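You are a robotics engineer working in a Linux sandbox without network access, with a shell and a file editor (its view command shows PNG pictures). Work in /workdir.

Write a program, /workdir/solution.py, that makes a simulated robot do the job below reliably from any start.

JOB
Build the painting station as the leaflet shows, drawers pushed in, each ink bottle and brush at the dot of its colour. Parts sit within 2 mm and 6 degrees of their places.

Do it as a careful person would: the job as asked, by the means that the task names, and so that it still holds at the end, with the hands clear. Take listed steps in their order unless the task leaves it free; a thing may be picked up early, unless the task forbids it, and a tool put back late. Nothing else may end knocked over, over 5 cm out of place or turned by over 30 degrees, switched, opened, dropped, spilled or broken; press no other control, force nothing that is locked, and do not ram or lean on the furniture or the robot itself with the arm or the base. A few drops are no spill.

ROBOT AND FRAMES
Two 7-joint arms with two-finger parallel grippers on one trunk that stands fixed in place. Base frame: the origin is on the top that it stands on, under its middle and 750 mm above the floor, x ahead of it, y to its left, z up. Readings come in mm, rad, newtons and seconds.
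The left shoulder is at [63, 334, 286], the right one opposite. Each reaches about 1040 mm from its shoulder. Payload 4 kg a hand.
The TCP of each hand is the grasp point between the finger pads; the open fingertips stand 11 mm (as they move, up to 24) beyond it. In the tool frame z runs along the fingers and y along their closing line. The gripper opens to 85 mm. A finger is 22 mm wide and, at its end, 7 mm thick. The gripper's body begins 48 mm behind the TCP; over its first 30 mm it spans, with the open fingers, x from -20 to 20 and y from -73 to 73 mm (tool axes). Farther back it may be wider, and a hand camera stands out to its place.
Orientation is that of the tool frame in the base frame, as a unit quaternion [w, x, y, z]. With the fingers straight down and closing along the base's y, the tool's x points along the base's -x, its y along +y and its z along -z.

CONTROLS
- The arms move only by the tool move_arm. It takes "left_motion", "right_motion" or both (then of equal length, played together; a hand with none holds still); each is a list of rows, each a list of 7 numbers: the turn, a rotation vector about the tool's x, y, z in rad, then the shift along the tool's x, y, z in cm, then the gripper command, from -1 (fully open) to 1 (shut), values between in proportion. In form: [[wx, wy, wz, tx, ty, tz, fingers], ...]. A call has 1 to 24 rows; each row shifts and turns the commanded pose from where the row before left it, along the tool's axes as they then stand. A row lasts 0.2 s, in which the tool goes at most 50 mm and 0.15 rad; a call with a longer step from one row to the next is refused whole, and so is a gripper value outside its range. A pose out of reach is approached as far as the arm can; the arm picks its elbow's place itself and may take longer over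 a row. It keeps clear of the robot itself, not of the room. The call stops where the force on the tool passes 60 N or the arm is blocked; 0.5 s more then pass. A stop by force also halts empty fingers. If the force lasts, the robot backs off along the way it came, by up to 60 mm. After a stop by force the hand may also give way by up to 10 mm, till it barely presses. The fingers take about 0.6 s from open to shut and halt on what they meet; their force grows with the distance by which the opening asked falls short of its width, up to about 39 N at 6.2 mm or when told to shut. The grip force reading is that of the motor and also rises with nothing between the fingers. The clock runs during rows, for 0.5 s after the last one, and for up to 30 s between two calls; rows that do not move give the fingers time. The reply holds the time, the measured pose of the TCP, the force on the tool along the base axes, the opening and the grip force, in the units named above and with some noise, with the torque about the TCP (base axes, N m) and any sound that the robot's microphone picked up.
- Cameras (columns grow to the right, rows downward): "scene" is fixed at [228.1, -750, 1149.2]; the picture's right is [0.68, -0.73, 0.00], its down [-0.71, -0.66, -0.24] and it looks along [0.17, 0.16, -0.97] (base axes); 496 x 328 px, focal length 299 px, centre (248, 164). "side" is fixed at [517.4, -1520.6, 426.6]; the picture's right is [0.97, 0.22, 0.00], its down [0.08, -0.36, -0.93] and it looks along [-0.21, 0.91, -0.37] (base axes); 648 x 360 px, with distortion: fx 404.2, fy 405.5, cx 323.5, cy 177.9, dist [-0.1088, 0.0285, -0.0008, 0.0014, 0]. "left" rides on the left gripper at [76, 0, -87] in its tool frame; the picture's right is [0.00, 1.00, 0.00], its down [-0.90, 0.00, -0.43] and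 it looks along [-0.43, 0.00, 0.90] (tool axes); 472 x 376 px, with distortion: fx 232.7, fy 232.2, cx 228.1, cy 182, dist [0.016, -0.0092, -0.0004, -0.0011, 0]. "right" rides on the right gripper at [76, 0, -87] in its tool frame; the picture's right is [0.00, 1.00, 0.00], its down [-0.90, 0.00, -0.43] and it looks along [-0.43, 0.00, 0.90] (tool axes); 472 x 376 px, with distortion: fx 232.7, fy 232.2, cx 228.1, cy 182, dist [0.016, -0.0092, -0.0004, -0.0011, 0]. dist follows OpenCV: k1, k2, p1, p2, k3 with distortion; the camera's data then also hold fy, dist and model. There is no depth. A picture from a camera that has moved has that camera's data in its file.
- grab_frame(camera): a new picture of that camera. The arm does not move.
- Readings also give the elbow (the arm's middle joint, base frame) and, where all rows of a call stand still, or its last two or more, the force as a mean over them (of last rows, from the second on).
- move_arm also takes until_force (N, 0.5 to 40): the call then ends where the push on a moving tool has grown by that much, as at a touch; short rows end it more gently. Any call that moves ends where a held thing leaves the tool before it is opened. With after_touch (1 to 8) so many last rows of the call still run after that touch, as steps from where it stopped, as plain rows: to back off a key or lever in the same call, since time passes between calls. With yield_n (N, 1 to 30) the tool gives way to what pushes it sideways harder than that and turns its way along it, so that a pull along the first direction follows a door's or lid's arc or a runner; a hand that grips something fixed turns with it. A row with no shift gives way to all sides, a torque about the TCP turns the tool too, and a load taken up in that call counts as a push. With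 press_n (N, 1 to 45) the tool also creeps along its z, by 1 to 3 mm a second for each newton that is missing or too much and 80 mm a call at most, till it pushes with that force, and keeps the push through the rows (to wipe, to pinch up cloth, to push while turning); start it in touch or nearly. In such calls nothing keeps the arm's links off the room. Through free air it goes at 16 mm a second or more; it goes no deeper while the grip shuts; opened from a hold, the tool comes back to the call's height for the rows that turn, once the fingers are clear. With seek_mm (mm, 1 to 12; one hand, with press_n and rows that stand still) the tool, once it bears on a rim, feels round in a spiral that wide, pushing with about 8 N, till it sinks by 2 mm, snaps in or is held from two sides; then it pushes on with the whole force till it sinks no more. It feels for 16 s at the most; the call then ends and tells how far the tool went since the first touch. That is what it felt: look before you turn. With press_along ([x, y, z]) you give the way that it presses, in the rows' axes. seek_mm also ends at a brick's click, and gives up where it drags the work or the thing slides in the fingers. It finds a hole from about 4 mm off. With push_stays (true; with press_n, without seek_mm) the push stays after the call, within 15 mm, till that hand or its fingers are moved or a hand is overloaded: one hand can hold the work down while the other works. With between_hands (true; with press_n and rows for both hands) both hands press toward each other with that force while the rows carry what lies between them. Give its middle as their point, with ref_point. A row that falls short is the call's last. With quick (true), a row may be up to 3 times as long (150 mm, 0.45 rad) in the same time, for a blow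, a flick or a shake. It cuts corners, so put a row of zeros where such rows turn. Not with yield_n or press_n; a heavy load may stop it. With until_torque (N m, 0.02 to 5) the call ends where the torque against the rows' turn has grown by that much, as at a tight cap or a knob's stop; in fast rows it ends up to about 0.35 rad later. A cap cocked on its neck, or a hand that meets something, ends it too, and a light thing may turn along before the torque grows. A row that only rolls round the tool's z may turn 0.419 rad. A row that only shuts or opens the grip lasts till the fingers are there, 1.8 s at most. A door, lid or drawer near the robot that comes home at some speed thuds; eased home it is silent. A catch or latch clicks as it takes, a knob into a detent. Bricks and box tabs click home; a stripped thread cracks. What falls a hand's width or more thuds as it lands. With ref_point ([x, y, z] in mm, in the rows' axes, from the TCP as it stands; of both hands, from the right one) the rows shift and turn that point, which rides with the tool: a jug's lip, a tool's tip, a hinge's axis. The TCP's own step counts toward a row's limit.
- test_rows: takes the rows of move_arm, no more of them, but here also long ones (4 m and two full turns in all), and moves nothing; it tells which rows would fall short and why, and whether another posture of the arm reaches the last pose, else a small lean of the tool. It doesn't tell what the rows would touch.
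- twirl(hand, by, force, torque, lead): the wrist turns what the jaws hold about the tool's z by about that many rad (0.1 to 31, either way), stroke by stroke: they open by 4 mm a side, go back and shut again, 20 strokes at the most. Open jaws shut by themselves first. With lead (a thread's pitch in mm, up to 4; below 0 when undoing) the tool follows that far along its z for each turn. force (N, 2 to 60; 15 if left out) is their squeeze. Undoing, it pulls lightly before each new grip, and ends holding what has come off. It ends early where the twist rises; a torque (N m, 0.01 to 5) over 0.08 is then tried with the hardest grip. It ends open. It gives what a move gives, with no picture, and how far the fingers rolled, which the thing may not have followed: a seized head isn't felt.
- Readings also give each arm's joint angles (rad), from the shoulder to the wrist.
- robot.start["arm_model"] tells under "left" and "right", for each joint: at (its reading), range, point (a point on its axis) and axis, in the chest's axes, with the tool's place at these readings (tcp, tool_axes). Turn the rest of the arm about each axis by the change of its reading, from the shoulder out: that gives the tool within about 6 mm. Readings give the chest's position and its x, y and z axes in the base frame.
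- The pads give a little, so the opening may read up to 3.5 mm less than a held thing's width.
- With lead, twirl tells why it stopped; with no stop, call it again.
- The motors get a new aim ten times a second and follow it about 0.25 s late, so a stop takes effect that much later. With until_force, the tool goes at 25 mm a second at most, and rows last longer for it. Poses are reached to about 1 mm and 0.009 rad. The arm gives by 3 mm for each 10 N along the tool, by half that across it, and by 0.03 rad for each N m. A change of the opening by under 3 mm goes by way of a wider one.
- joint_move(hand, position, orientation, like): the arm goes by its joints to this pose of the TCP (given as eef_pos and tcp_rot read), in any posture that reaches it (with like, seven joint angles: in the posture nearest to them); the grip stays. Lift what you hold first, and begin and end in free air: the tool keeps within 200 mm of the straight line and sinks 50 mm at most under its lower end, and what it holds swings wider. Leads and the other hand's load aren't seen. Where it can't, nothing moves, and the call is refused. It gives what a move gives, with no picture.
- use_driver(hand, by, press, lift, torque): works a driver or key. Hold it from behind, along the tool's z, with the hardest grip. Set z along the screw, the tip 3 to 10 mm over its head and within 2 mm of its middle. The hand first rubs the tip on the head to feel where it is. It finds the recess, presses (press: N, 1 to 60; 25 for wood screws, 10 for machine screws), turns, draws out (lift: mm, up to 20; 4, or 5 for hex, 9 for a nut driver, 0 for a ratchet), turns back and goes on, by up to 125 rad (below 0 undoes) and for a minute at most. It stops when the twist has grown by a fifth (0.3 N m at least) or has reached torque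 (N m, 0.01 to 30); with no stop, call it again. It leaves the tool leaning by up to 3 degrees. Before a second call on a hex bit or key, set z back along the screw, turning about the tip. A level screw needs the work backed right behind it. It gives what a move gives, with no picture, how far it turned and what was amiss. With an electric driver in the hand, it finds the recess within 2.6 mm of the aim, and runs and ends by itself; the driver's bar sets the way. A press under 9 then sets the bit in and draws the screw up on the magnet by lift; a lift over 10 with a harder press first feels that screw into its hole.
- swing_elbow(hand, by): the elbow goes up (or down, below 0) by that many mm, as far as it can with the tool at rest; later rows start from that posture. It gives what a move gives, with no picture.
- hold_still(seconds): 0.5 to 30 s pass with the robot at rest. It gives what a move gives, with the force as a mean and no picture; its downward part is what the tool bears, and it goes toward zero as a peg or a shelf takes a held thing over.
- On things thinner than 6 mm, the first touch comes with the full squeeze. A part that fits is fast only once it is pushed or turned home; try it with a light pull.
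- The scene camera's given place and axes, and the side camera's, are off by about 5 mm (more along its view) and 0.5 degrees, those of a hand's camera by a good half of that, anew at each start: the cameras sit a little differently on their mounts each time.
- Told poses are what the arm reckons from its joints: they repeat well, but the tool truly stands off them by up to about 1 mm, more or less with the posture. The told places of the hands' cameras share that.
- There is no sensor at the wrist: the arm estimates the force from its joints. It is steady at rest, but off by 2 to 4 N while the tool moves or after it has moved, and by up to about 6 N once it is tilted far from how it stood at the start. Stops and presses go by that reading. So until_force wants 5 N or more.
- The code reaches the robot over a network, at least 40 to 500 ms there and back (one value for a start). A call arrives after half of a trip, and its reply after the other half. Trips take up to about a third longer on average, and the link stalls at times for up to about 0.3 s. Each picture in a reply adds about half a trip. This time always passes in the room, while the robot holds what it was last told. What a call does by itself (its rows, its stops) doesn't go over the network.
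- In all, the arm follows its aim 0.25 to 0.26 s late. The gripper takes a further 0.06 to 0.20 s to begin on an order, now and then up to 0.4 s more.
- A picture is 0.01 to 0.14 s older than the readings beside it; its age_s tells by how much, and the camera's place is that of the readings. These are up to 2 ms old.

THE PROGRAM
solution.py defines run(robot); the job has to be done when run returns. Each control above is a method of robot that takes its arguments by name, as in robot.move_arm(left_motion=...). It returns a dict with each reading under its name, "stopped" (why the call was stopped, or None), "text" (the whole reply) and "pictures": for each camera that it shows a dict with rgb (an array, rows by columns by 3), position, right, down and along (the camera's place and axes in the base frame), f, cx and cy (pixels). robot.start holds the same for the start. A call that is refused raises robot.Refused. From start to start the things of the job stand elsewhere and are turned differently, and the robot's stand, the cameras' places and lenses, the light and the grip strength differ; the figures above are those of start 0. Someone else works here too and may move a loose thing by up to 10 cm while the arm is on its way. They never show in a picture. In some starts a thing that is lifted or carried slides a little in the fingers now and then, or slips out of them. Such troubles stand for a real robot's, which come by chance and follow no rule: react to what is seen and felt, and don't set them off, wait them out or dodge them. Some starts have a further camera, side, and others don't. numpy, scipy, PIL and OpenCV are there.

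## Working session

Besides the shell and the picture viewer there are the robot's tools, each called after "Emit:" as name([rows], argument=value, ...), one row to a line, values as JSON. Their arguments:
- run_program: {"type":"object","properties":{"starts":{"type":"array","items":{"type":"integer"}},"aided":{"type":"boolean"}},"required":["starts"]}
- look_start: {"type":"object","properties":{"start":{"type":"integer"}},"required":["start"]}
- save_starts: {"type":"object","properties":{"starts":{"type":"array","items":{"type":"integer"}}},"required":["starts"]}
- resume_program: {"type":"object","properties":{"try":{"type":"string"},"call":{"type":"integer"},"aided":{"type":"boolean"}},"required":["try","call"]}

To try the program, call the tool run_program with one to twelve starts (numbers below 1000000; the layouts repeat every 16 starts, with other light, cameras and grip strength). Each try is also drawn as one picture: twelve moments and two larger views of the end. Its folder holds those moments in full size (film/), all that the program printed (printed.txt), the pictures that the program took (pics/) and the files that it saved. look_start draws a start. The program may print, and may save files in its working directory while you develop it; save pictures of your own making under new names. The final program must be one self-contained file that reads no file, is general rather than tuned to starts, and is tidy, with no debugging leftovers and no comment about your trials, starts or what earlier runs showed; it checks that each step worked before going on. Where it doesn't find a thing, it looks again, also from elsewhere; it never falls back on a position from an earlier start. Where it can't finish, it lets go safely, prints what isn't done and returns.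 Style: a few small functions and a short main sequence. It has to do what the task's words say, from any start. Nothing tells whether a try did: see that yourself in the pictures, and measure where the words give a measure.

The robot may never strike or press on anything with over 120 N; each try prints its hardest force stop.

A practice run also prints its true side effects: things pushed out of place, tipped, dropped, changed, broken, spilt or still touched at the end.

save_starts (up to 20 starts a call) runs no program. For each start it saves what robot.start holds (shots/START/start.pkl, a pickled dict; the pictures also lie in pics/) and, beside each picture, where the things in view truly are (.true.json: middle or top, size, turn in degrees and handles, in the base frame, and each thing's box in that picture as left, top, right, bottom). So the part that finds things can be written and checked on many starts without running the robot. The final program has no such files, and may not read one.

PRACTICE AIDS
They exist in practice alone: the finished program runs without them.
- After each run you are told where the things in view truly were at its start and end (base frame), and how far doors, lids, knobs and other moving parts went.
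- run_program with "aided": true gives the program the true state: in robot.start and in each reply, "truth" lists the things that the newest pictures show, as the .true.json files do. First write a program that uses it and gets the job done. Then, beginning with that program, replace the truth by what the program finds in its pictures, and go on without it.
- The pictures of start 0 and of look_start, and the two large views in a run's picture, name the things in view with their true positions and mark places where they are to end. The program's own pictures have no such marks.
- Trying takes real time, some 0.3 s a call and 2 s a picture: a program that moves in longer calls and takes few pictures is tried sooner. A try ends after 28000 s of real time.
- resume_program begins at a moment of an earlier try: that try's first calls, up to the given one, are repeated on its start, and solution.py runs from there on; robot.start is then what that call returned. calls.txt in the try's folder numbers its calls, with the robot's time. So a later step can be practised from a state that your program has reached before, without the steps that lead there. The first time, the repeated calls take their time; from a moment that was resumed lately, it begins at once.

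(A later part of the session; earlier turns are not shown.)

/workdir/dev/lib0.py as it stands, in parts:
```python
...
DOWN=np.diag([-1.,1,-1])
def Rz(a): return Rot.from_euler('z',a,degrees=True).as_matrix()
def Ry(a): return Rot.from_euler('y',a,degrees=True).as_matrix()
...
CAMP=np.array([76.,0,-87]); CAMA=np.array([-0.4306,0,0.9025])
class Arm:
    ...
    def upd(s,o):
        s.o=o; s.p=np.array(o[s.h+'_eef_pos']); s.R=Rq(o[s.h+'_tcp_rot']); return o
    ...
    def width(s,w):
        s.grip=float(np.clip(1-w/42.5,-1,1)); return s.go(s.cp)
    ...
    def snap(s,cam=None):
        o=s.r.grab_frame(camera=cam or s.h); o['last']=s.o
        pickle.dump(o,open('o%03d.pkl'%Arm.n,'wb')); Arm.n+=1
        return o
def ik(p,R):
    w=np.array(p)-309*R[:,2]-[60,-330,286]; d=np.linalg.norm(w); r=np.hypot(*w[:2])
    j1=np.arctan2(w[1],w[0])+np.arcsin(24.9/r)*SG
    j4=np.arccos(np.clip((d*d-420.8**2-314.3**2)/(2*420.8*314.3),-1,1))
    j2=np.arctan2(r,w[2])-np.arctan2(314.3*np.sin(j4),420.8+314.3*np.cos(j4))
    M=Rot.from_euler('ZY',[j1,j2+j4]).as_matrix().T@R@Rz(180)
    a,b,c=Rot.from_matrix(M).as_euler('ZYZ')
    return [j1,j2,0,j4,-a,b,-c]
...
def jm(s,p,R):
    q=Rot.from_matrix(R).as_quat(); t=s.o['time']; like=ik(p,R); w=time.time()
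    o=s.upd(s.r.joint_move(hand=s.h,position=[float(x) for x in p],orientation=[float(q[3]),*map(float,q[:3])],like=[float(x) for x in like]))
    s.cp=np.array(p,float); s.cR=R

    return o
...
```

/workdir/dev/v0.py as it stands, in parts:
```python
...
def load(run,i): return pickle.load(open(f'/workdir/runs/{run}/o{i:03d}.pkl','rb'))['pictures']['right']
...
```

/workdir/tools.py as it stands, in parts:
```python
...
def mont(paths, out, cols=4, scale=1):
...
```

```bash
cd /workdir && cat dev/v0.py && cat dev/m2.py && cat solution.py && ls dev runs start0 start0/pics shots/0 shots/0/pics
```

```text
import numpy as np, cv2, pickle
from scipy.spatial.transform import Rotation
from scipy.ndimage import map_coordinates
from scipy.optimize import least_squares
def load(run,i): return pickle.load(open(f'/workdir/runs/{run}/o{i:03d}.pkl','rb'))['pictures']['right']
def cam(p,c=np.zeros(6)):
    R=np.array([p['right'],p['down'],p['along']]).T; U,_,V=np.linalg.svd(R); R=U@V
    return R@Rotation.from_rotvec(c[3:6]).as_matrix(), np.array(p['position'])+R@c[:3]
def proj(p,X,c=np.zeros(6),d=np.zeros(3)):
    R,o=cam(p,c); Y=(X-o-d)@R; x=Y[...,0]/Y[...,2]; y=Y[...,1]/Y[...,2]
    k1,k2,p1,p2,k3=p['dist']; r=x*x+y*y; f=1+r*(k1+r*(k2+r*k3))
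    return np.stack([p['f']*(x*f+2*p1*x*y+p2*(r+2*x*x))+p['cx'],p['fy']*(y*f+p1*(r+2*y*y)+2*p2*x*y)+p['cy']],-1)
def samp(p,uv):
    return cv2.remap(p['rgb'].astype(np.float32),uv[...,0].astype(np.float32),uv[...,1].astype(np.float32),cv2.INTER_CUBIC)
def match(p,X,T,c,d,L=5):
    uv=proj(p,X,c,d); t=proj(p,X+T*.5,c,d)-uv; t/=np.linalg.norm(t,axis=1)[:,None]; n=t[:,::-1]*[1,-1]
    s=np.arange(-L,L+.01,.25); pr=samp(p,uv[:,None]+n[:,None]*s[None,:,None])
    g=np.linalg.norm(pr[:,4:]-pr[:,:-4],axis=2); s=s[2:-2]; k=g.argmax(1); ok=(k>0)&(k<len(s)-1)&(g.max(1)>12)
    ok&=(uv[:,0]>8)&(uv[:,0]<464)&(uv[:,1]>8)&(uv[:,1]<212)|(uv[:,0]>160)&(uv[:,0]<300)&(uv[:,1]>8)&(uv[:,1]<330)
    k=np.clip(k,1,len(s)-2); i=np.arange(len(k)); a,b,e=g[i,k-1],g[i,k],g[i,k+1]
    off=s[k]+.25*.5*(a-e)/np.minimum(a-2*b+e,-1e-6)
    return ok,uv+n*off[:,None],n
def rect(cx,cy,w,h,z,n=20):
    t=(np.arange(n)+.5)/n*.9-.45; X=[];T=[]
    for s in(-1,1):
        X+=[np.c_[cx+t*w,cy+s*h/2+0*t,z+0*t],np.c_[cx+s*w/2+0*t,cy+t*h,z+0*t]]; T+=[np.tile([1.,0,0],(n,1)),np.tile([0,1.,0],(n,1))]
    return np.vstack(X),np.vstack(T)
def circ(cx,cy,dm,z,n=24):
    a=np.arange(n)*2*np.pi/n
    return np.c_[cx+dm/2*np.cos(a),cy+dm/2*np.sin(a),z+0*a],np.c_[-np.sin(a),np.cos(a),0*a]
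import v0
from v0 import *
np.set_printoptions(precision=2,suppress=True,linewidth=160)
ids=[0,1,2,3,4,6,8,14,15,17,18,19]
Rb=Rotation.from_euler('z',90,degrees=True).as_matrix(); ob=np.array([275,-600,0.])
def model(q):
    X,T=rect(0,0,252+q[0],104+q[2],25+q[1],40); keep=~((X[:,1]>50)&(X[:,0]<14))
    return X[keep]@Rb.T+ob,T[keep]@Rb.T
for gam in (1,2.2):
  ps=[load('005_start1',i) for i in ids]
  for p in ps: p['rgb']=255*(p['rgb']/255.)**gam
  x=np.zeros(9+3*len(ps))
  for L in(9,6,3,2,2):
    X,T=model(x[6:9]); M=[match(p,X,T,x[:6],x[9+3*i:12+3*i],L) for i,p in enumerate(ps)]
    def res(x):
        X,T=model(x[6:9])
        return np.concatenate([((proj(p,X,x[:6],x[9+3*i:12+3*i])-m[1])*m[2]).sum(1)[m[0]] for i,(p,m) in enumerate(zip(ps,M))]+[x[9:]*(1.5 if L>4 else .7)])
    r=least_squares(res,x,loss='cauchy',f_scale=.5); x=r.x
  print(gam,x[:3],np.degrees(x[3:6]),x[6:9],np.median(abs(r.fun)))
  def feat(name,f,q0,vs):
    q=np.array(q0,float)
    for L in (2.5,2,1.5):
        X,T=f(q); M=[match(ps[i],X@Rb.T+ob,T@Rb.T,x[:6],x[9+3*i:12+3*i],L) for i in vs]
        def res(q):
            X,T=f(q)
            return np.concatenate([((proj(ps[i],X@Rb.T+ob,x[:6],x[9+3*i:12+3*i])-m[1])*m[2]).sum(1)[m[0]] for i,m in zip(vs,M)]+[(q-q0)*.02])
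        q=least_squares(res,q,loss='cauchy',f_scale=.3).x
    print(name,q)
  z=25+x[7]
  for u,vs in((-112,[0,2,6,7,10]),(-54,[0,1,2,3,6,7,10]),(4,[0,1,2,3,8,10,11])): feat('slot',lambda q:rect(*q,z),[u,16,6.5,56.5],vs)
  for u,v,d in((30,30,15),(114,30,15),(56,30,9),(88,30,9),(72,-22,39)): feat('hole',lambda q:circ(*q,z),[u,v,d],[1,3,8,9,11])
  feat('ledge',lambda q:rect(*q),[-54,48,122,5,33],[0,2,3,7,8,10,11])
  feat('pot floor',lambda q:circ(72,-22,39,q[0]),[17],[0,4,5])
np.save('/workdir/dev/c005.npy',x)
print(x[9:].reshape(-1,3).T)
def ortho(i,z,o,yaw,w,h,s=6,d=np.zeros(3)):
    u,v=np.meshgrid(np.arange(-w*s,w*s+1)/s,np.arange(h*s,-h*s-1,-1)/s); p=load('005_start1',i)
    im=samp(p,proj(p,np.stack([u,v,z+0*u],-1)@Rotation.from_euler('z',yaw,degrees=True).as_matrix().T+o,x[:6],d)).clip(0,255).astype(np.uint8)
    for u in range(-w,w+1,10): cv2.line(im,((u+w)*s,0),((u+w)*s,12),(255,255,255)); cv2.putText(im,str(u),((u+w)*s-10,22),0,.35,(255,255,255))
    for v in range(-h,h+1,10): cv2.line(im,(0,(h-v)*s),(12,(h-v)*s),(255,255,255)); cv2.putText(im,str(v),(14,(h-v)*s+3),0,.35,(255,255,255))
    return np.ascontiguousarray(im[...,::-1])
import sys; sys.path.append('..')
from tools import mont
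mont([ortho(4,21,[409,-627,0],-121,70,40),ortho(6,19,[381,-415,0],18,70,40),ortho(8,39,[305,-789,0],-74-90,70,40),ortho(10,67,[195,-835,0],90,70,40)],'/workdir/v/a.png',2)
import numpy as np, pickle, os, time
from scipy.spatial.transform import Rotation as Rot
np.set_printoptions(precision=2,suppress=True,linewidth=170)
def Rq(q): return Rot.from_quat([q[1],q[2],q[3],q[0]]).as_matrix()
DOWN=np.diag([-1.,1,-1])
def Rz(a): return Rot.from_euler('z',a,degrees=True).as_matrix()
def Ry(a): return Rot.from_euler('y',a,degrees=True).as_matrix()
def Rx(a): return Rot.from_euler('x',a,degrees=True).as_matrix()
CAMP=np.array([76.,0,-87]); CAMA=np.array([-0.4306,0,0.9025])
class Arm:
    n=0
    def __init__(s,robot,h='right'):
        s.r=robot; s.h=h; s.grip=-1; s.upd(robot.start); s.cp=s.p.copy(); s.cR=s.R.copy()
    def upd(s,o):
        s.o=o; s.p=np.array(o[s.h+'_eef_pos']); s.R=Rq(o[s.h+'_tcp_rot']); return o
    def rows(s,p,R,step=45,turn=0.14):
        p0=s.cp; R0=s.cR
        w=Rot.from_matrix(R0.T@R).as_rotvec(); d=np.array(p)-p0
        n=max(1,int(np.ceil(max(np.linalg.norm(d)/step,np.linalg.norm(w)/turn))))
        out=[]
        for i in range(n):
            Ri=R0@Rot.from_rotvec(w*i/n).as_matrix()
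            out.append([*map(float,w/n),*map(float,Ri.T@d/n/10),s.grip])
        s.cp=np.array(p,float); s.cR=R
        return out
    def go(s,p,R=None,step=45,**k):
        R=s.cR if R is None else R
        rows=s.rows(p,R,step)
        for i in range(0,len(rows),24):
            o=s.upd(s.r.move_arm(**{s.h+'_motion':rows[i:i+24]},**k))
        if o['stopped'] or np.linalg.norm(s.p-p)>3:
            print('go',s.h,np.round(p,1),'->',s.p,o['stopped'],o[s.h+'_joint angles']); s.cp=s.p.copy(); s.cR=s.R.copy()
        return o
    def err(s): return s.p-s.cp, np.degrees(Rot.from_matrix(s.R@s.cR.T).as_rotvec())
    def width(s,w):
        s.grip=float(np.clip(1-w/42.5,-1,1)); return s.go(s.cp)
    def look(s,target,dist,R):
        cam=np.array(target)-R@CAMA*dist
        s.go(cam-R@CAMP,R)
        return s.snap()
    def snap(s,cam=None):
        o=s.r.grab_frame(camera=cam or s.h); o['last']=s.o
        pickle.dump(o,open('o%03d.pkl'%Arm.n,'wb')); Arm.n+=1
        return o
def ik(p,R):
    w=np.array(p)-309*R[:,2]-[60,-330,286]; d=np.linalg.norm(w); r=np.hypot(*w[:2])
    j1=np.arctan2(w[1],w[0])+np.arcsin(24.9/r)*SG
    j4=np.arccos(np.clip((d*d-420.8**2-314.3**2)/(2*420.8*314.3),-1,1))
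    j2=np.arctan2(r,w[2])-np.arctan2(314.3*np.sin(j4),420.8+314.3*np.cos(j4))
    M=Rot.from_euler('ZY',[j1,j2+j4]).as_matrix().T@R@Rz(180)
    a,b,c=Rot.from_matrix(M).as_euler('ZYZ')
    return [j1,j2,0,j4,-a,b,-c]
SG=0.25
def jm(s,p,R):
    q=Rot.from_matrix(R).as_quat(); t=s.o['time']; like=ik(p,R); w=time.time()
    o=s.upd(s.r.joint_move(hand=s.h,position=[float(x) for x in p],orientation=[float(q[3]),*map(float,q[:3])],like=[float(x) for x in like]))
    s.cp=np.array(p,float); s.cR=R

    return o
Arm.jm=jm
def run(robot):
    a=Arm(robot); l=Arm(robot,'left')
    def go(p,R):
        a.go(p,R)
        if abs(a.o['right_joint angles'][2])>.5: a.jm(p,R)
    l.go(l.p+[0,250,0])
    a.go([a.p[0],a.p[1],350]); go([330,-680,320],Rz(90)@DOWN); R=Rz(180)@DOWN
    for x,ys in ((254,(-880,-680,-480,-280)),(444,(-280,-480,-680,-860))):
        for y in ys:
            go([x+(30 if y==-280 and x<300 else 0),y,243],R); a.snap()
    o=a.snap('scene')
    b=[t for t in o['truth'] if t['name']=='station base'][0]
    p=np.array([*b['centre'][:2],140])+[20,0,0]
    az=np.degrees(np.arctan2(p[1]+330,p[0]-60))
    for k in (135,45,-45,-135):
        go(p,Rz(az+180+k)@DOWN); a.snap()
dev:
c005.npy
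lib0.py
m1.py
m2.py
v0.py

runs:
002_start3
003_start1
004_start1
005_start1
006_start1
007_start1
008_start1
009_start1
010_start100
010_start101
010_start96
010_start98
011_start96
012_start101
012_start102
012_start103
012_start104
012_start105
012_start106
012_start107
012_start108
012_start109
012_start110
012_start97
012_start99

shots/0:
pics
start.pkl

shots/0/pics:
000_left.json
000_left.png
000_left.true.json
000_right.json
000_right.png
000_right.true.json
000_scene.json
000_scene.png
000_scene.true.json
000_side.json
000_side.png
000_side.true.json

start0:
pics

start0/pics:
000_left.json
000_left.png
000_right.json
000_right.png
000_scene.json
000_scene.png
000_side.json
000_side.png
```

View /workdir/start0/pics/000_scene.png

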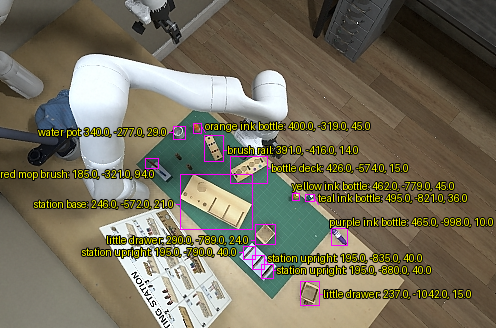

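```bash
cd /workdir && python -c "
import pickle,cv2
from tools import mont
ims=[pickle.load(open(f'runs/012_start107/o{i:03d}.pkl','rb'))['pictures']['right']['rgb'][...,::-1].copy() for i in [0,1,2,3,4,5,6,7,9,10,11,12]]
mont(ims,'v/a.png',4)
o=pickle.load(open('runs/012_start107/o008.pkl','rb'))
for t in o['truth']: print(t)
print(o['pictures']['scene'].keys())
"; ls v pics
```

```text
{'name': 'station base', 'centre': [270.0, -597.0, 21.0], 'size': [252.0, 104.0, 24.0], 'yaw': 89.0, 'tilt': 0, 'foot_top_z': [9.0, 33.0]}
{'name': 'station upright', 'centre': [187.0, -876.0, 40.0], 'size': [6.0, 56.0, 54.0], 'yaw': 89.0, 'tilt': 0, 'foot_top_z': [13.0, 67.0]}
{'name': 'station upright', 'centre': [187.0, -831.0, 40.0], 'size': [6.0, 56.0, 54.0], 'yaw': 89.0, 'tilt': 0, 'foot_top_z': [13.0, 67.0]}
{'name': 'station upright', 'centre': [188.0, -786.0, 40.0], 'size': [6.0, 56.0, 54.0], 'yaw': 89.0, 'tilt': 0, 'foot_top_z': [13.0, 67.0]}
{'name': 'bottle deck', 'centre': [423.0, -694.0, 15.0], 'size': [132.0, 56.0, 12.0], 'yaw': -105.0, 'tilt': 0, 'foot_top_z': [9.0, 21.0]}
{'name': 'little drawer', 'centre': [259.0, -978.0, 20.0], 'size': [51.0, 71.0, 30.0], 'yaw': -111.0, 'tilt': 10, 'foot_top_z': [0.0, 41.0]}
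{'name': 'little drawer', 'centre': [281.0, -870.0, 24.0], 'size': [51.0, 71.0, 30.0], 'yaw': -6.0, 'tilt': 0, 'foot_top_z': [9.0, 39.0]}
{'name': 'rail post', 'centre': [267.0, -407.0, 43.0], 'size': [14.0, 14.0, 68.0], 'yaw': 89.0, 'tilt': 0, 'foot_top_z': [9.0, 77.0]}
{'name': 'rail post', 'centre': [268.0, -347.0, 43.0], 'size': [14.0, 14.0, 68.0], 'yaw': 89.0, 'tilt': 0, 'foot_top_z': [9.0, 77.0]}
{'name': 'brush rail', 'centre': [229.0, -240.0, 14.0], 'size': [104.0, 32.0, 10.0], 'yaw': 20.0, 'tilt': 0, 'foot_top_z': [9.0, 19.0]}
{'name': 'water pot', 'centre': [371.0, -435.0, 29.0], 'size': [38.0, 38.0, 40.0], 'yaw': -31.0, 'tilt': 0, 'foot_top_z': [9.0, 49.0]}
{'name': 'yellow ink bottle', 'centre': [340.0, -771.0, 45.0], 'size': [21.0, 21.0, 71.0], 'yaw': -2.0, 'tilt': 0, 'foot_top_z': [9.0, 80.0]}
{'name': 'orange ink bottle', 'centre': [352.0, -307.0, 45.0], 'size': [21.0, 21.0, 71.0], 'yaw': -62.0, 'tilt': 0, 'foot_top_z': [9.0, 80.0]}
{'name': 'purple ink bottle', 'centre': [386.0, -1011.0, 10.0], 'size': [21.0, 21.0, 71.0], 'yaw': -3.0, 'tilt': 90, 'foot_top_z': [-3.0, 23.0]}
{'name': 'teal ink bottle', 'centre': [419.0, -831.0, 45.0], 'size': [21.0, 21.0, 71.0], 'yaw': 21.0, 'tilt': 0, 'foot_top_z': [9.0, 80.0]}
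{'name': 'red mop brush', 'centre': [184.0, -317.0, 94.0], 'size': [8.0, 8.0, 161.0], 'yaw': 89.0, 'tilt': 0, 'foot_top_z': [13.0, 174.0]}
dict_keys(['position', 'right', 'down', 'along', 'f', 'cx', 'cy', 'age_s', 'rgb'])
pics:

v:
a.png
b.png
c.png
scenes.png
sides.png
```

View /workdir/v/a.png

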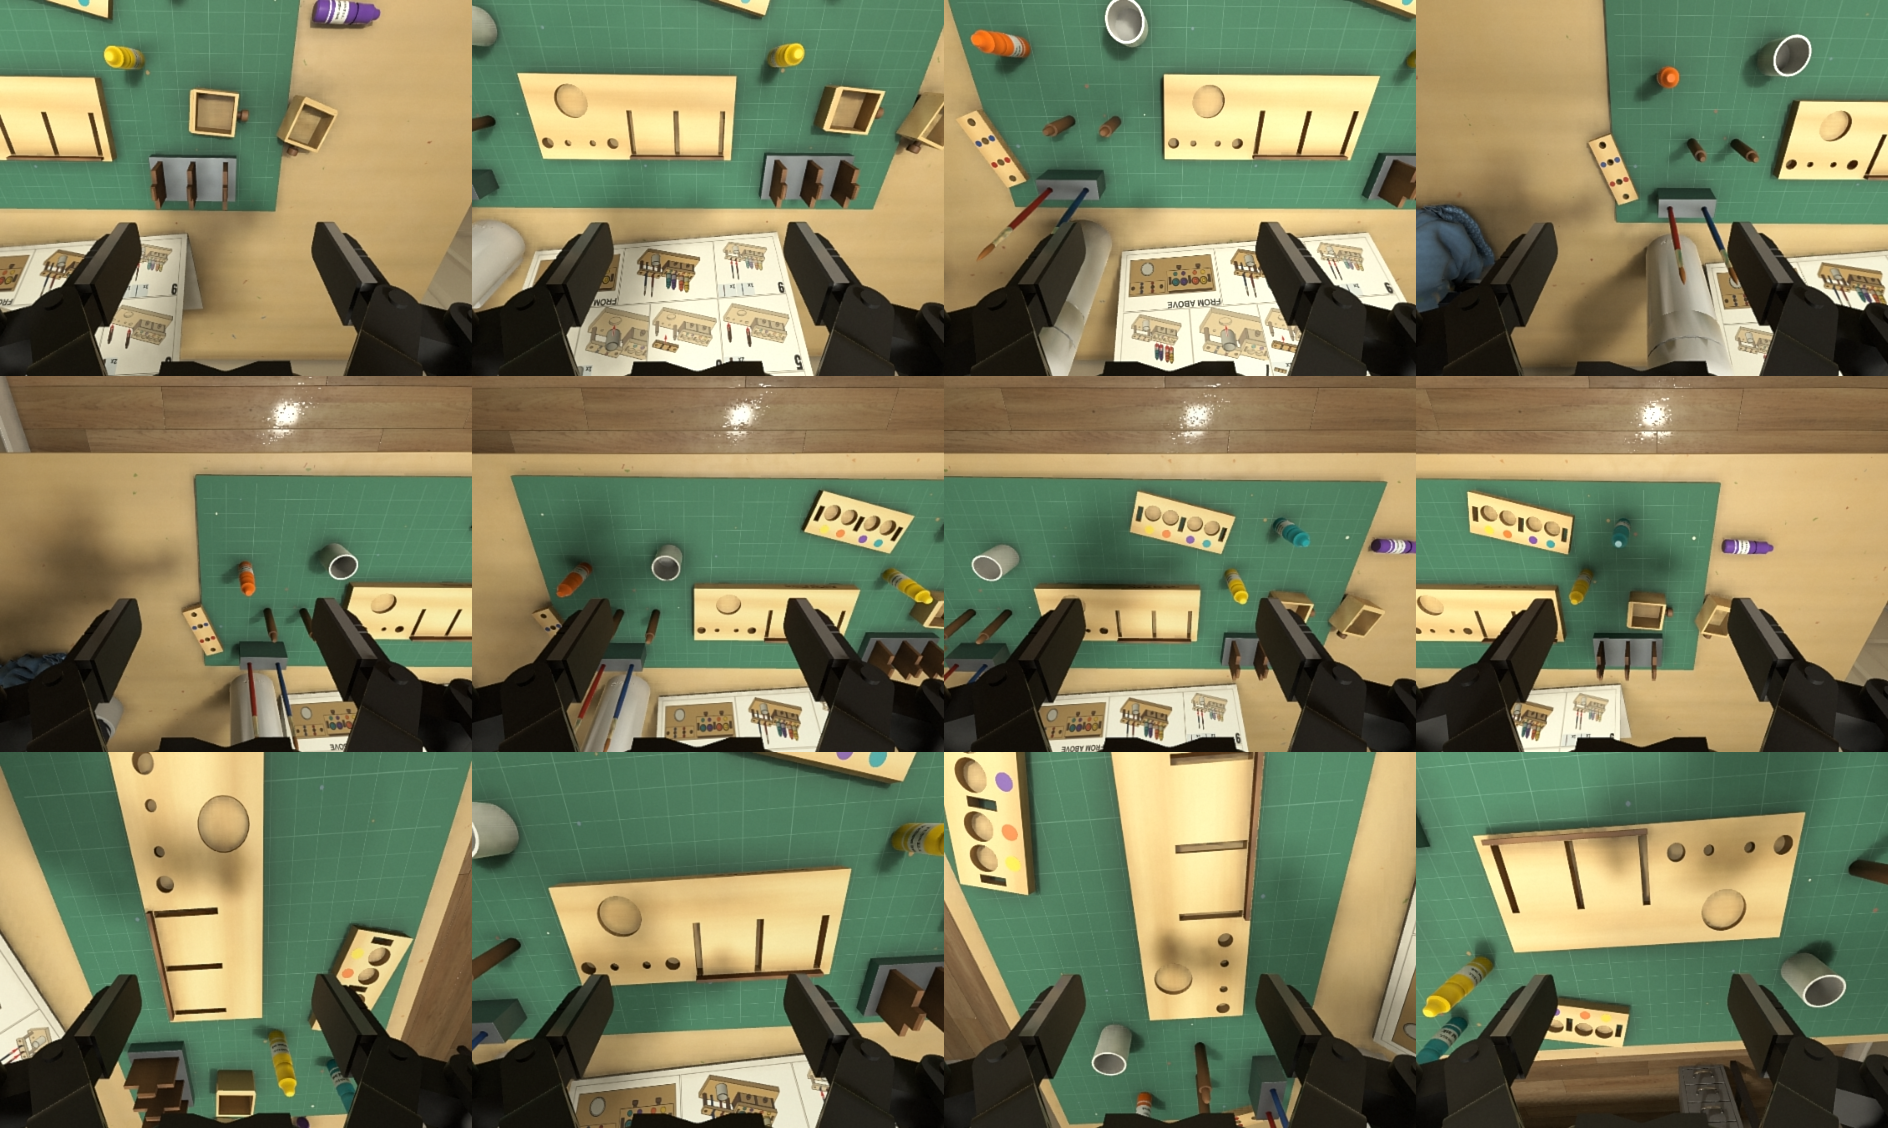

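```bash
cd /workdir && python -c "
import pickle,cv2
from tools import mont
def L(r,i):
    p=pickle.load(open(f'runs/{r}/o{i:03d}.pkl','rb'))['pictures']; return list(p.values())[0]['rgb'][...,::-1].copy()
mont([L('005_start1',i) for i in [10,11,12,13,16,17,20,21]]+[L('009_start1',i) for i in [11,12,16,21,8,9,10,14,15,19,20,29]],'v/a.png',4)
"
```

```text
(no output)
```

View /workdir/v/a.png

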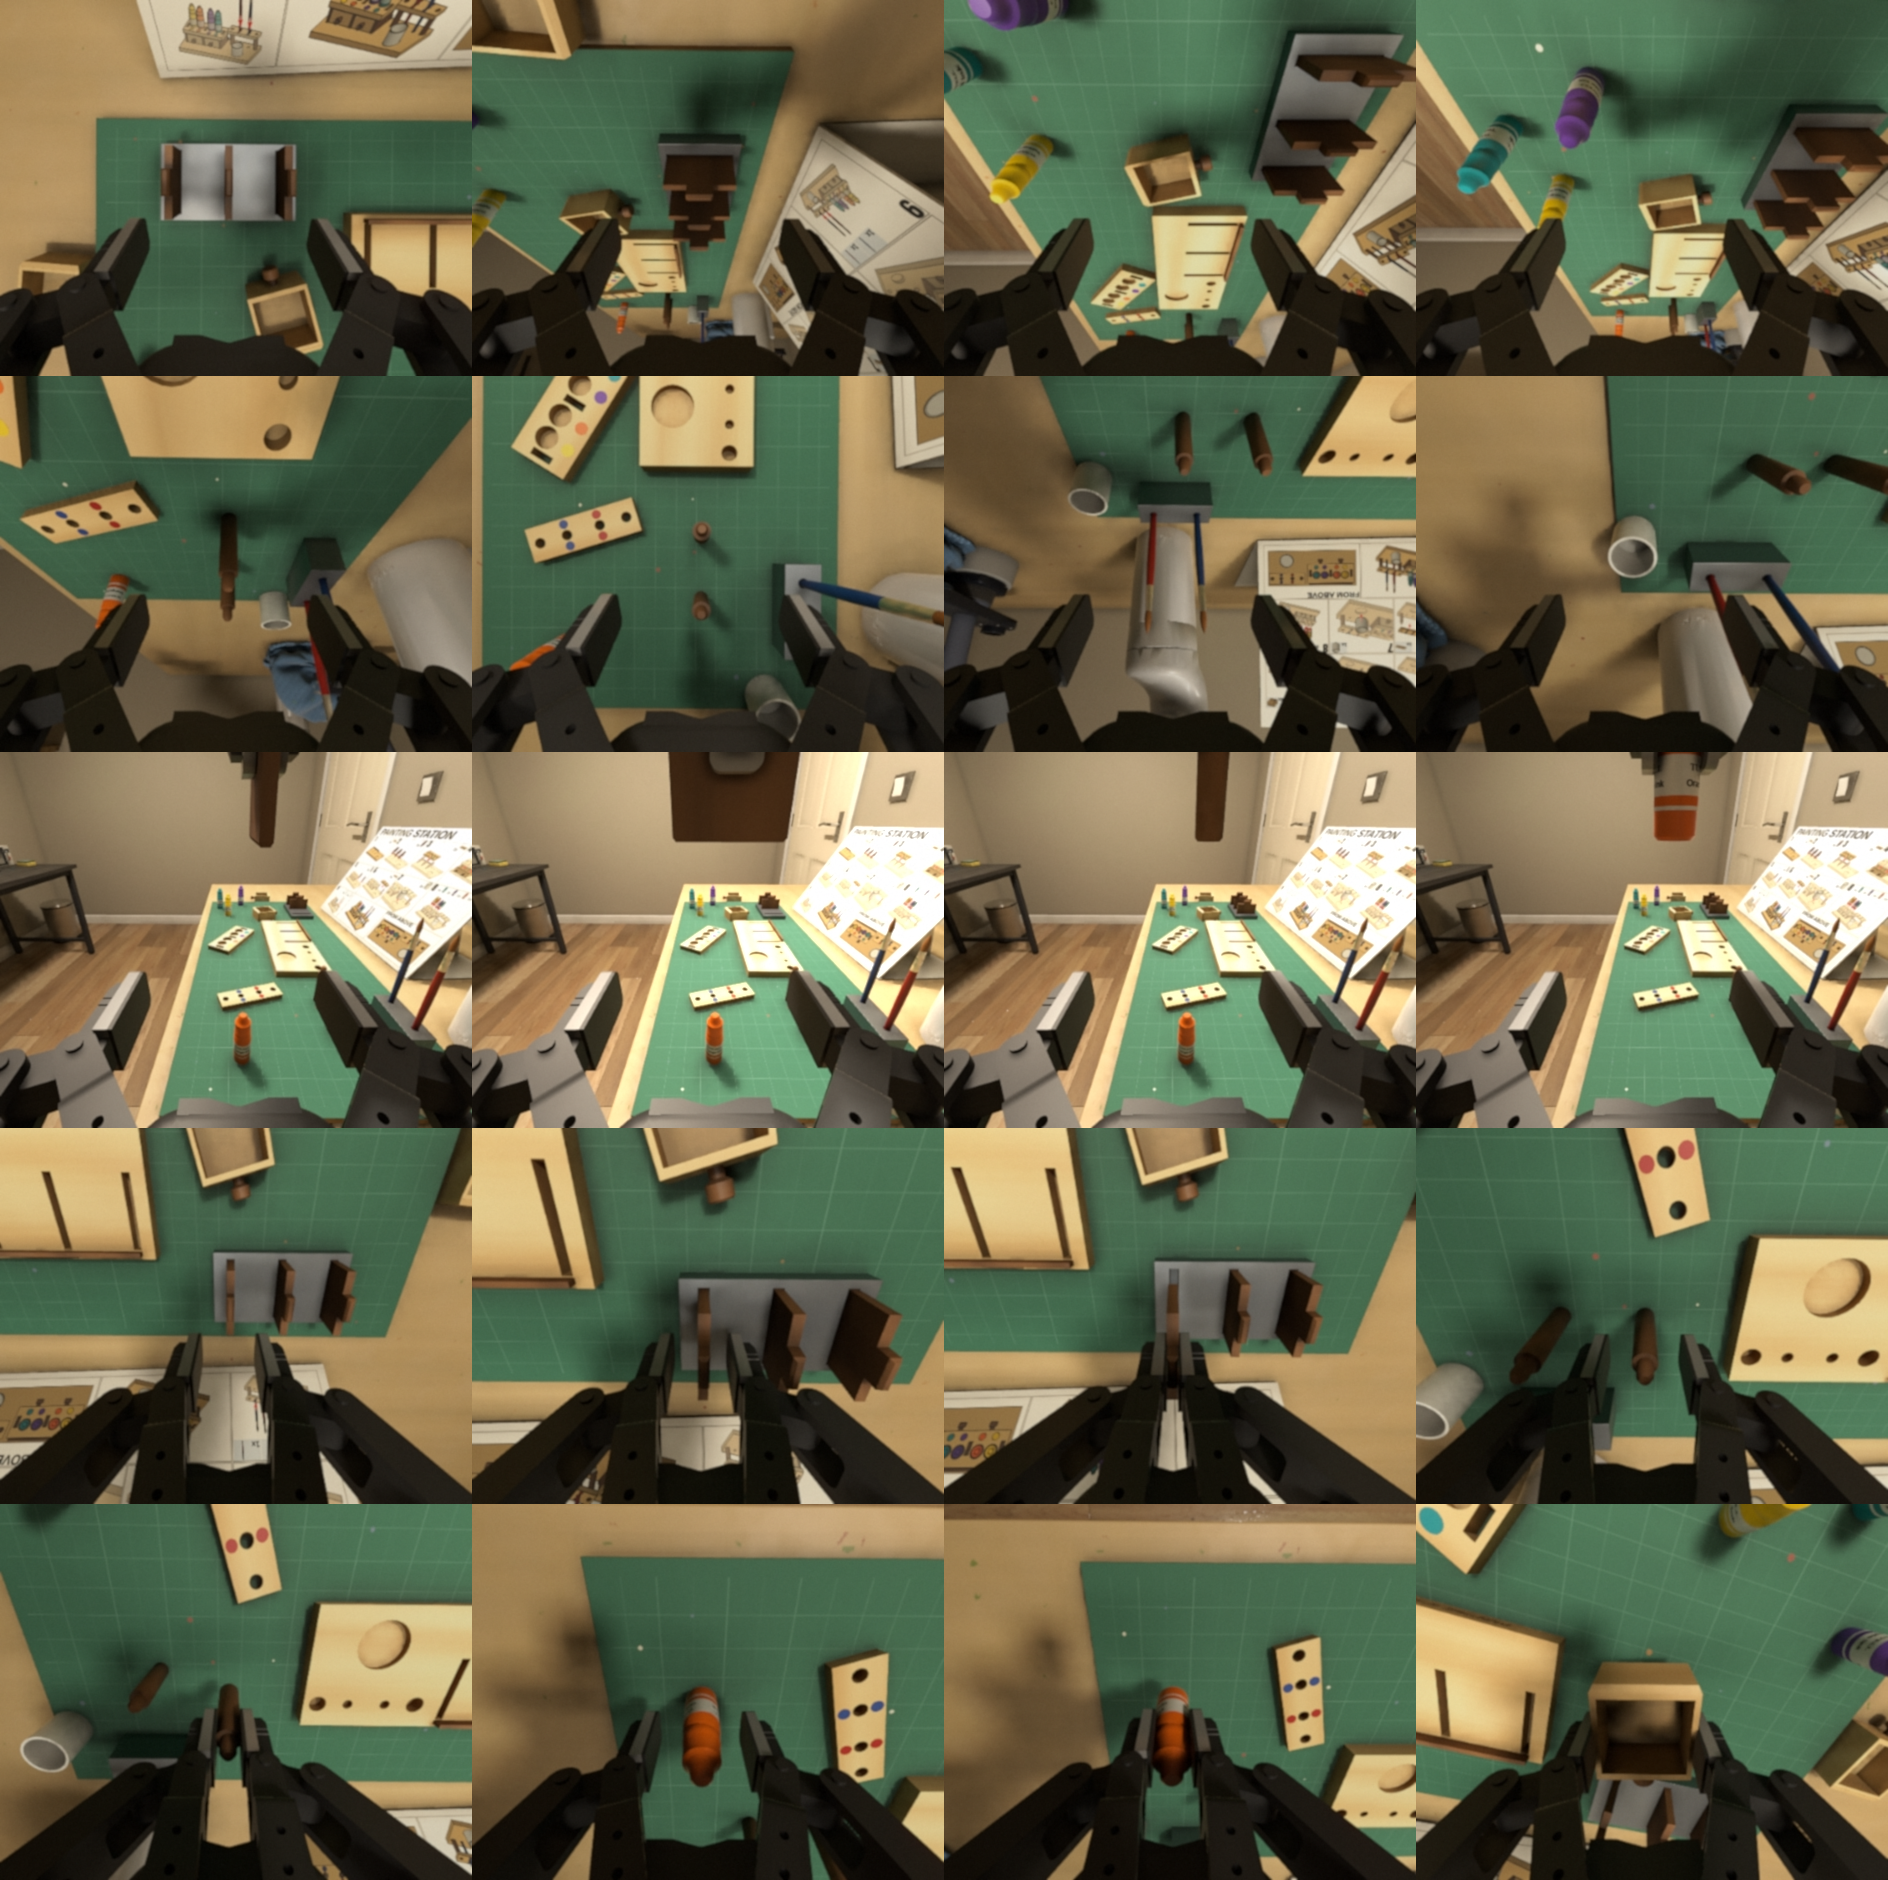

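```bash
cd /workdir && python -c "
import pickle,numpy as np,json
o=pickle.load(open('runs/009_start1/o016.pkl','rb'))
print(o['pictures']['left']['position'],o['pictures']['left']['along'],o['last']['left_eef_pos'],o['last']['left_tcp_rot'],o['last']['right_eef_pos'],o['last']['right_tcp_rot'])
for s in (1,3,7):
  print(s)
  for t in json.load(open(f'shots/{s}/pics/000_scene.true.json')): print('  ',t['name'],t['centre'],t['yaw'],t['tilt'])
"; cat runs/009_start1/calls.txt | head -20; ls runs/009_start1
```

```text
[ 410.4 -103.7  275.9] [ 0.0172 -0.9053 -0.4243] [412.0, -192.0, 199.9] [0.497, 0.504, -0.492, 0.506] [396.4, -233.3, 329.8] [0.0, 0.71, -0.704, 0.0]
1
1 1.1 s move_arm
2 4.1 s move_arm
3 7.2 s move_arm
4 23.1 s joint_move
5 24.6 s move_arm
6 27.7 s move_arm
7 29.6 s move_arm
8 29.9 s grab_frame
9 31.4 s move_arm
10 31.7 s grab_frame
11 33.3 s move_arm
12 33.7 s grab_frame
13 35.2 s move_arm
14 35.5 s grab_frame
15 37.2 s move_arm
16 40.4 s move_arm
17 41.4 s move_arm
18 41.8 s grab_frame
19 43.4 s move_arm
20 43.7 s grab_frame
calls.txt
film
film.png
o000.pkl
o001.pkl
o002.pkl
o003.pkl
o004.pkl
o005.pkl
o006.pkl
o007.pkl
o008.pkl
o009.pkl
o010.pkl
o011.pkl
o012.pkl
o013.pkl
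o014.pkl
o015.pkl
o016.pkl
o017.pkl
o018.pkl
o019.pkl
o020.pkl
o021.pkl
o022.pkl
o023.pkl
o024.pkl
o025.pkl
o026.pkl
o027.pkl
o028.pkl
o029.pkl
o030.pkl
o031.pkl
o032.pkl
o033.pkl
o034.pkl
o035.pkl
o036.pkl
o037.pkl
o038.pkl
o039.pkl
o040.pkl
o041.pkl
pics
printed.txt
solution.pyTraceback (most recent call last):
  File "<string>", line 7, in <module>
    for t in json.load(open(f'shots/{s}/pics/000_scene.true.json')): print('  ',t['name'],t['centre'],t['yaw'],t['tilt'])
                                                                                ~^^^^^^^^
TypeError: string indices must be integers, not 'str'
```

```bash
cd /workdir && sed -n '/^def run/,$p' runs/009_start1/solution.py; python -c "
import json
for s in (1,7):
  d=json.load(open(f'shots/{s}/pics/000_scene.true.json')); print(type(d), list(d)[:5])
  T=[v for v in d.values() if isinstance(v,list)][0]
  for t in T: print('  ',t['name'],t['centre'],t['yaw'],t['tilt'])
"; cat runs/009_start1/printed.txt | head -40
```

```text
def run(robot):
    a=Arm(robot); l=Arm(robot,'left')
    a.go(a.p+[0,0,80]); a.go([350,-700,300],DOWN); a.go([350,-700,300],Rz(90)@DOWN)
    RL=np.array([[0,0,1.],[-1,0,0],[0,-1,0]]).T
    q=Rot.from_matrix(RL).as_quat()
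    o=robot.joint_move(hand='left',position=[400,-100,200],orientation=[q[3],*q[:3]]); l.upd(o); l.cp=l.p.copy(); l.cR=l.R.copy(); print(l.p,o['left_joint angles'])
    l.go([400,-100,200],RL)
    for yaw in (90,180):
        a.go([400,-230,185] if yaw==90 else [400,-260,185],Rz(yaw)@DOWN) if 0 else a.go([400,-260,190],Rz(yaw)@DOWN)
        for w in (85,50,20,0):
            a.width(w); print(Arm.n,'grip',yaw,w); a.snap('left')
        a.width(85)
    a.go([400,-300,330]); l.go([400,-200,200],RL)
    def truth(name,near):
        a.snap('scene'); c=[t for t in a.snap('scene')['truth'] if t['name']==name]
        return min(c,key=lambda t:np.linalg.norm(np.array(t['centre'][:2])-near))
    def show(name,p,yaw,w,bottom,tilt=0):
        R=Rz(yaw)@Ry(tilt)@DOWN; p=np.array(p,float)
        a.go([p[0],p[1],300],R); a.width(w); a.go(p+[0,0,70]); print(Arm.n,name,'hover'); a.snap(); a.go(p,step=15); a.snap()
        a.width(0); print(name,a.o['right_width'],a.o['right_finger_force'],a.o['right_ft_force'])
        a.go(p+[0,0,40],step=10); a.snap(); a.go([p[0],p[1],300])
        z=268+p[2]-bottom
        for y in (90,180) if not tilt else (180,):
            a.go([400,-330,z+20],Rz(y)@Ry(tilt)@DOWN); a.go([400,-235,z]); print(Arm.n,name,y,a.o['right_width']); a.snap('left')
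        if name=='brush': a.go([400,-335,z]); a.go([400,-335,z-90]); a.snap('left'); a.go([400,-335,z]);
        a.go([400,-330,z+20]); a.go([p[0],p[1],300],R); a.go(p+[0,0,45]); a.go(p,step=5,until_force=8); a.width(w); a.go([p[0],p[1],300],step=30)
    show('upright',[195,-790,65],180,30,13)
    show('post',[270,-410,72],180,40,9)
    show('bottle',[399,-305,62],180,45,9)
    show('pot',[207,-256,50],200,60,9,10)
    show('drawer',[305,-789,40],196,70,9)
    show('rail',[381,-415,34],198,55,9)
    show('brush',[185,-353,135],180,25,13,25)
<class 'dict'> ['time_s', 'things']
   station base [275.0, -600.0, 21.0] 90.0 0
   station upright [195.0, -880.0, 40.0] 90.0 0
   station upright [195.0, -835.0, 40.0] 90.0 0
   station upright [195.0, -790.0, 40.0] 90.0 0
   bottle deck [409.0, -627.0, 15.0] -121.0 0
   little drawer [301.0, -990.0, 15.0] 85.0 0
   little drawer [305.0, -789.0, 24.0] -74.0 0
   rail post [270.0, -410.0, 43.0] 90.0 0
   rail post [270.0, -350.0, 43.0] 90.0 0
   brush rail [381.0, -415.0, 14.0] 18.0 0
   water pot [207.0, -256.0, 29.0] -12.0 0
   yellow ink bottle [423.0, -808.0, 45.0] 175.0 0
   orange ink bottle [399.0, -305.0, 45.0] -9.0 0
   purple ink bottle [379.0, -912.0, 45.0] -50.0 0
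   teal ink bottle [451.0, -875.0, 45.0] -131.0 0
   red mop brush [185.0, -321.0, 94.0] 90.0 0
<class 'dict'> ['time_s', 'things']
   station base [199.0, -627.0, 21.0] -94.0 0
   station upright [195.0, -880.0, 40.0] 90.0 0
   station upright [195.0, -835.0, 40.0] 90.0 0
   station upright [195.0, -790.0, 40.0] 90.0 0
   bottle deck [392.0, -641.0, 15.0] 89.0 0
   little drawer [359.0, -948.0, 24.0] 161.0 0
   little drawer [329.0, -785.0, 24.0] -29.0 0
   rail post [270.0, -410.0, 43.0] 90.0 0
   rail post [270.0, -350.0, 43.0] 90.0 0
   brush rail [469.0, -441.0, 14.0] 109.0 0
   water pot [363.0, -488.0, 29.0] 12.0 0
   yellow ink bottle [479.0, -710.0, 45.0] 130.0 0
   orange ink bottle [482.0, -278.0, 45.0] -34.0 0
   purple ink bottle [496.0, -845.0, 36.0] -138.0 0
   teal ink bottle [400.0, -808.0, 45.0] 49.0 0
   red mop brush [185.0, -321.0, 94.0] 90.0 0
[ 390.1 -107.3  201.7] [-0.356, 1.473, -1.114, 2.101, -1.791, 0.464, -2.796]
go left [ 400 -100  200] -> [ 390.6 -107.5  200.7] None [-0.356, 1.475, -1.114, 2.1, -1.787, 0.463, -2.803]
0 grip 90 85
1 grip 90 50
2 grip 90 20
3 grip 90 0
4 grip 180 85
5 grip 180 50
6 grip 180 20
7 grip 180 0
go left [ 400 -200  200] -> [ 411.9 -192.5  200.1] None [-0.127, 1.466, -1.103, 1.948, -2.025, 0.543, -2.679]
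8 upright hover
upright 6.0 37.7 [0.0, -2.4, 0.7]
11 upright 90 6.0
12 upright 180 6.0
go right [ 195. -790.   65.] -> [ 193.1 -788.6   76.2] stopped in row 9 (right hand): the force on the tool changed by as much as was asked; the commanded pose now lies on the row's line, as far along as the tool got [-1.019, 0.696, 0.415, 1.726, -0.363, 0.798, 1.602]
13 post hover
post 13.9 38.9 [-0.6, -1.1, 0.9]
go right [ 400. -235.  331.] -> [ 396.4 -233.3  329.8] None [-0.171, 0.129, -0.51, 1.665, 0.065, 1.363, -1.911]
16 post 90 13.9
17 post 180 13.9
18 bottle hover
bottle 20.4 38.5 [0.2, 0.3, 1.2]
21 bottle 90 20.4
22 bottle 180 20.4
go right [ 207. -256.  120.] -> [ 208.6 -254.4  189.4] None [-1.025, -0.661, -0.7, 2.532, -0.6, 1.089, 1.028]
23 pot hover
go right [ 207. -256.   50.] -> [ 208.6 -254.4  189.4] None [-1.025, -0.661, -0.7, 2.532, -0.6, 1.089, 1.028]
pot 0.0 31.3 [-0.3, 0.1, 1.3]
go right [ 207. -256.   90.] -> [ 209.2 -254.2  187.6] None [-1.037, -0.653, -0.724, 2.529, -0.602, 1.082, 1.023]
26 pot 180 0.0
go right [ 207. -256.   95.] -> [ 208.6 -255.2  190.7] None [-1.025, -0.667, -0.688, 2.531, -0.597, 1.098, 1.037]
go right [ 207. -256.   50.] -> [ 209.4 -254.7  188.7] None [-1.03, -0.656, -0.712, 2.529, -0.6, 1.084, 1.025]
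27 drawer hover
drawer 50.9 38.5 [0.1, 0.9, 1.1]
30 drawer 90 50.9
31 drawer 180 50.9
32 rail hover
rail 31.9 38.5 [0.0, -0.1, 1.0]
35 rail 90 31.9
```

```bash
cd /workdir && (cat dev/lib0.py; cat <<'E'
def run(robot):
    a=Arm(robot); l=Arm(robot,'left')
    def go(p,R):
        a.go(p,R)
        if abs(a.o['right_joint angles'][2])>.5: a.jm(p,R)
    l.go(l.p+[0,250,0])
    a.go([a.p[0],a.p[1],350]); go([330,-680,320],Rz(90)@DOWN); go([400,-500,300],Rz(180)@DOWN)
    def side(name,t,yaw,tilt,dist,near=True):
        T=[x for x in a.snap('scene')['truth'] if x['name']==name]
        R=Rz(yaw)@Ry(-tilt)@DOWN; cam=np.array(t)-R@CAMA*dist; p=cam-R@CAMP
        print(Arm.n,name,[x['centre'] for x in T],p,np.round(ik(p,R),2))
        a.go([a.cp[0],a.cp[1],260]); go([p[0],p[1],260],R); a.go(p); a.snap()
    side('orange ink bottle',[482,-278,50],180,45,115)
    side('water pot',[363,-488,30],190,35,135)
    side('rail post',[270,-350,60],180,45,115)
    R=Rz(180)@Ry(-50)@DOWN
    a.go([a.cp[0],a.cp[1],120]); a.go([250,-340,150],R); print(Arm.n); a.snap()
    a.go([225,-340,130],R); a.snap(); a.go([225,-340,85],R); a.snap(); a.go([260,-340,150])
    a.go([300,-340,260]); go([330,-785,260],Rz(150)@Ry(-20)@DOWN)
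    side('little drawer',[329,-785,24],151,30,135)
    a.go([a.cp[0],a.cp[1],260]); go([330,-785,260],Rz(100)@DOWN)
    side('station upright',[195,-880,45],90,35,125)
    a.go([a.cp[0],a.cp[1],260]); go([330,-600,300],Rz(180)@DOWN)
    R=Rz(180)@Ry(-35)@DOWN
    go([240,-321,240],R); a.width(25); a.go([215,-321,170]); a.go([185,-321,128],step=15); print(Arm.n,'brush'); a.snap(); a.width(0); print(a.o['right_width']); a.snap()
    a.go([185,-321,165],step=10); a.snap(); a.go([300,-321,260]); a.snap(); a.go([420,-400,200]); a.snap()
    RL=np.array([[0,0,1.],[-1,0,0],[0,-1,0]]).T
    q=Rot.from_matrix(RL).as_quat()
    o=robot.joint_move(hand='left',position=[400,-100,200],orientation=[q[3],*q[:3]]); l.upd(o); l.cp=l.p.copy(); l.cR=l.R.copy(); l.go([412,-192,200],RL)
    a.go([420,-400,340]); a.go([412,-240,340]); a.snap('left'); a.go([412,-240,300]); a.snap('left')
E
) > solution.py
```

```text
(no output)
```

Emit:
run_program(starts=[7], aided=true)

```text
start 7: the program ran to its end; ended at 81 s after 65 calls; force stops 0; side effects: station brush red is still touched; picture: runs/013_start7/film.png
truly, at the start (base frame, mm): station base middle [199.0, -627.0, 21.0], turned -94.0 degrees; station upright middle [195.0, -880.0, 40.0], turned 90.0 degrees; station upright middle [195.0, -835.0, 40.0], turned 90.0 degrees; station upright middle [195.0, -790.0, 40.0], turned 90.0 degrees; bottle deck middle [392.0, -641.0, 15.0], turned 89.0 degrees; little drawer middle [359.0, -948.0, 24.0], turned 161.0 degrees; little drawer middle [329.0, -785.0, 24.0], turned -29.0 degrees; rail post middle [270.0, -410.0, 43.0], turned 90.0 degrees; rail post middle [270.0, -350.0, 43.0], turned 90.0 degrees; brush rail middle [469.0, -441.0, 14.0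], turned 109.0 degrees; water pot middle [363.0, -488.0, 29.0], turned 12.0 degrees; yellow ink bottle middle [479.0, -710.0, 45.0], turned 130.0 degrees; orange ink bottle middle [482.0, -278.0, 45.0], turned -34.0 degrees; purple ink bottle middle [496.0, -845.0, 36.0], turned -138.0 degrees; teal ink bottle middle [400.0, -808.0, 45.0], turned 49.0 degrees; red mop brush middle [185.0, -321.0, 94.0], turned 90.0 degrees
truly, at the end (base frame, mm): station base middle [199.0, -627.0, 21.0], turned -94.0 degrees; station upright middle [195.0, -880.0, 40.0], turned 90.0 degrees; station upright middle [195.0, -835.0, 40.0], turned 90.0 degrees; station upright middle [195.0, -790.0, 40.0], turned 90.0 degrees; bottle deck middle [392.0, -641.0, 15.0], turned 89.0 degrees; little drawer middle [359.0, -948.0, 24.0], turned 161.0 degrees; little drawer middle [329.0, -785.0, 24.0], turned -29.0 degrees; rail post middle [270.0, -410.0, 43.0], turned 90.0 degrees; rail post middle [270.0, -350.0, 43.0], turned 90.0 degrees; brush rail middle [469.0, -441.0, 14.0], turned 109.0 degrees; water pot middle [363.0, -488.0, 29.0], turned 12.0 degrees; yellow ink bottle middle [479.0, -710.0, 45.0], turned 130.0 degrees; orange ink bottle middle [482.0, -278.0, 45.0], turned -34.0 degrees; purple ink bottle middle [496.0, -845.0, 36.0], turned -138.0 degrees; teal ink bottle middle [400.0, -808.0, 45.0], turned 49.0 degrees; red mop brush middle [412.0, -240.0, 266.0], turned 90.0 degrees
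1 orange ink bottle [[482.0, -278.0, 45.0]] [ 475.15 -278.     80.6 ] [ 0.09  1.1   0.    1.06 -0.07  1.76 -0.08]
go right [ 475.1 -278.   260. ] -> [ 469.5 -293.1  260.1] None [0.026, 0.841, -0.082, 0.977, -0.003, 2.054, -0.105]
3 water pot [[363.0, -488.0, 29.0]] [ 368.26 -487.07   68.79] [-0.24  0.82  0.    1.67  0.25  1.23  0.26]
go right [ 368.3 -487.1  260. ] -> [ 368.5 -487.3  254.2] None [-0.283, 0.536, -0.028, 1.487, 0.244, 1.672, 0.387]
5 rail post [[270.0, -410.0, 43.0], [270.0, -350.0, 43.0]] [ 263.15 -350.     90.6 ] [-0.03  0.75  0.    1.95  0.02  1.23  0.01]
6
10 little drawer [[359.0, -948.0, 24.0], [329.0, -785.0, 24.0]] [ 330.7  -785.94   63.1 ] [-0.91  1.14  0.    0.86  0.2   1.63  0.36]
go right [ 330.7 -785.9   63.1] -> [ 332.7 -788.1   64.8] None [-0.82, 1.133, 0.279, 0.88, -0.017, 1.599, 0.494]
12 station upright [[195.0, -880.0, 40.0], [195.0, -835.0, 40.0], [195.0, -790.0, 40.0]] [ 195.   -876.64   78.86] [-1.38  1.51  0.    0.   -0.14  2.23 -0.24]
go right [ 195.  -876.6  260. ] -> [ 237.8 -846.4  259.7] None [-1.311, 0.988, -0.065, 0.501, -0.061, 2.046, -0.265]
go right [ 195.  -876.6  260. ] -> [ 194.  -877.1  233.8] None [-1.374, 1.066, -0.023, 0.41, -0.059, 2.058, -0.171]
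13 brush
7.5
```

```bash
cd /workdir && python -c "
import pickle,cv2,glob
from tools import mont
ims=[]
for f in sorted(glob.glob('runs/013_start7/o*.pkl')):
    o=pickle.load(open(f,'rb')); k=list(o['pictures'])[0]
    if k=='scene': continue
    print(f[-8:],k,o['last']['right_eef_pos'],o['last'].get('left_eef_pos'))
    ims.append(o['pictures'][k]['rgb'][...,::-1].copy())
mont(ims,'v/a.png',4)
"
```

```text
o001.pkl right [475.6, -276.8, 80.7] [370.0, 178.8, 340.5]
o003.pkl right [369.0, -488.1, 67.9] [370.0, 178.8, 340.5]
o005.pkl right [263.3, -349.7, 89.5] [370.0, 178.8, 340.5]
o006.pkl right [250.1, -340.0, 149.5] [370.1, 178.8, 340.5]
o007.pkl right [224.8, -340.1, 129.7] [370.1, 178.8, 340.5]
o008.pkl right [224.6, -340.2, 84.4] [370.0, 178.8, 340.5]
o010.pkl right [332.7, -788.1, 64.8] [370.0, 178.9, 340.5]
o012.pkl right [195.2, -876.8, 79.0] [370.0, 178.7, 340.4]
o013.pkl right [185.1, -321.1, 127.7] [370.1, 178.7, 340.4]
o014.pkl right [185.2, -321.1, 127.9] [370.1, 178.7, 340.3]
o015.pkl right [185.0, -320.8, 165.4] [370.1, 178.7, 340.3]
o016.pkl right [300.0, -320.8, 259.5] [370.1, 178.7, 340.3]
o017.pkl right [420.1, -400.4, 199.7] [370.1, 178.7, 340.4]
o018.pkl left [411.7, -239.1, 340.1] [411.2, -191.5, 200.9]
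o019.pkl left [412.1, -239.3, 300.5] [411.2, -191.7, 201.1]
```

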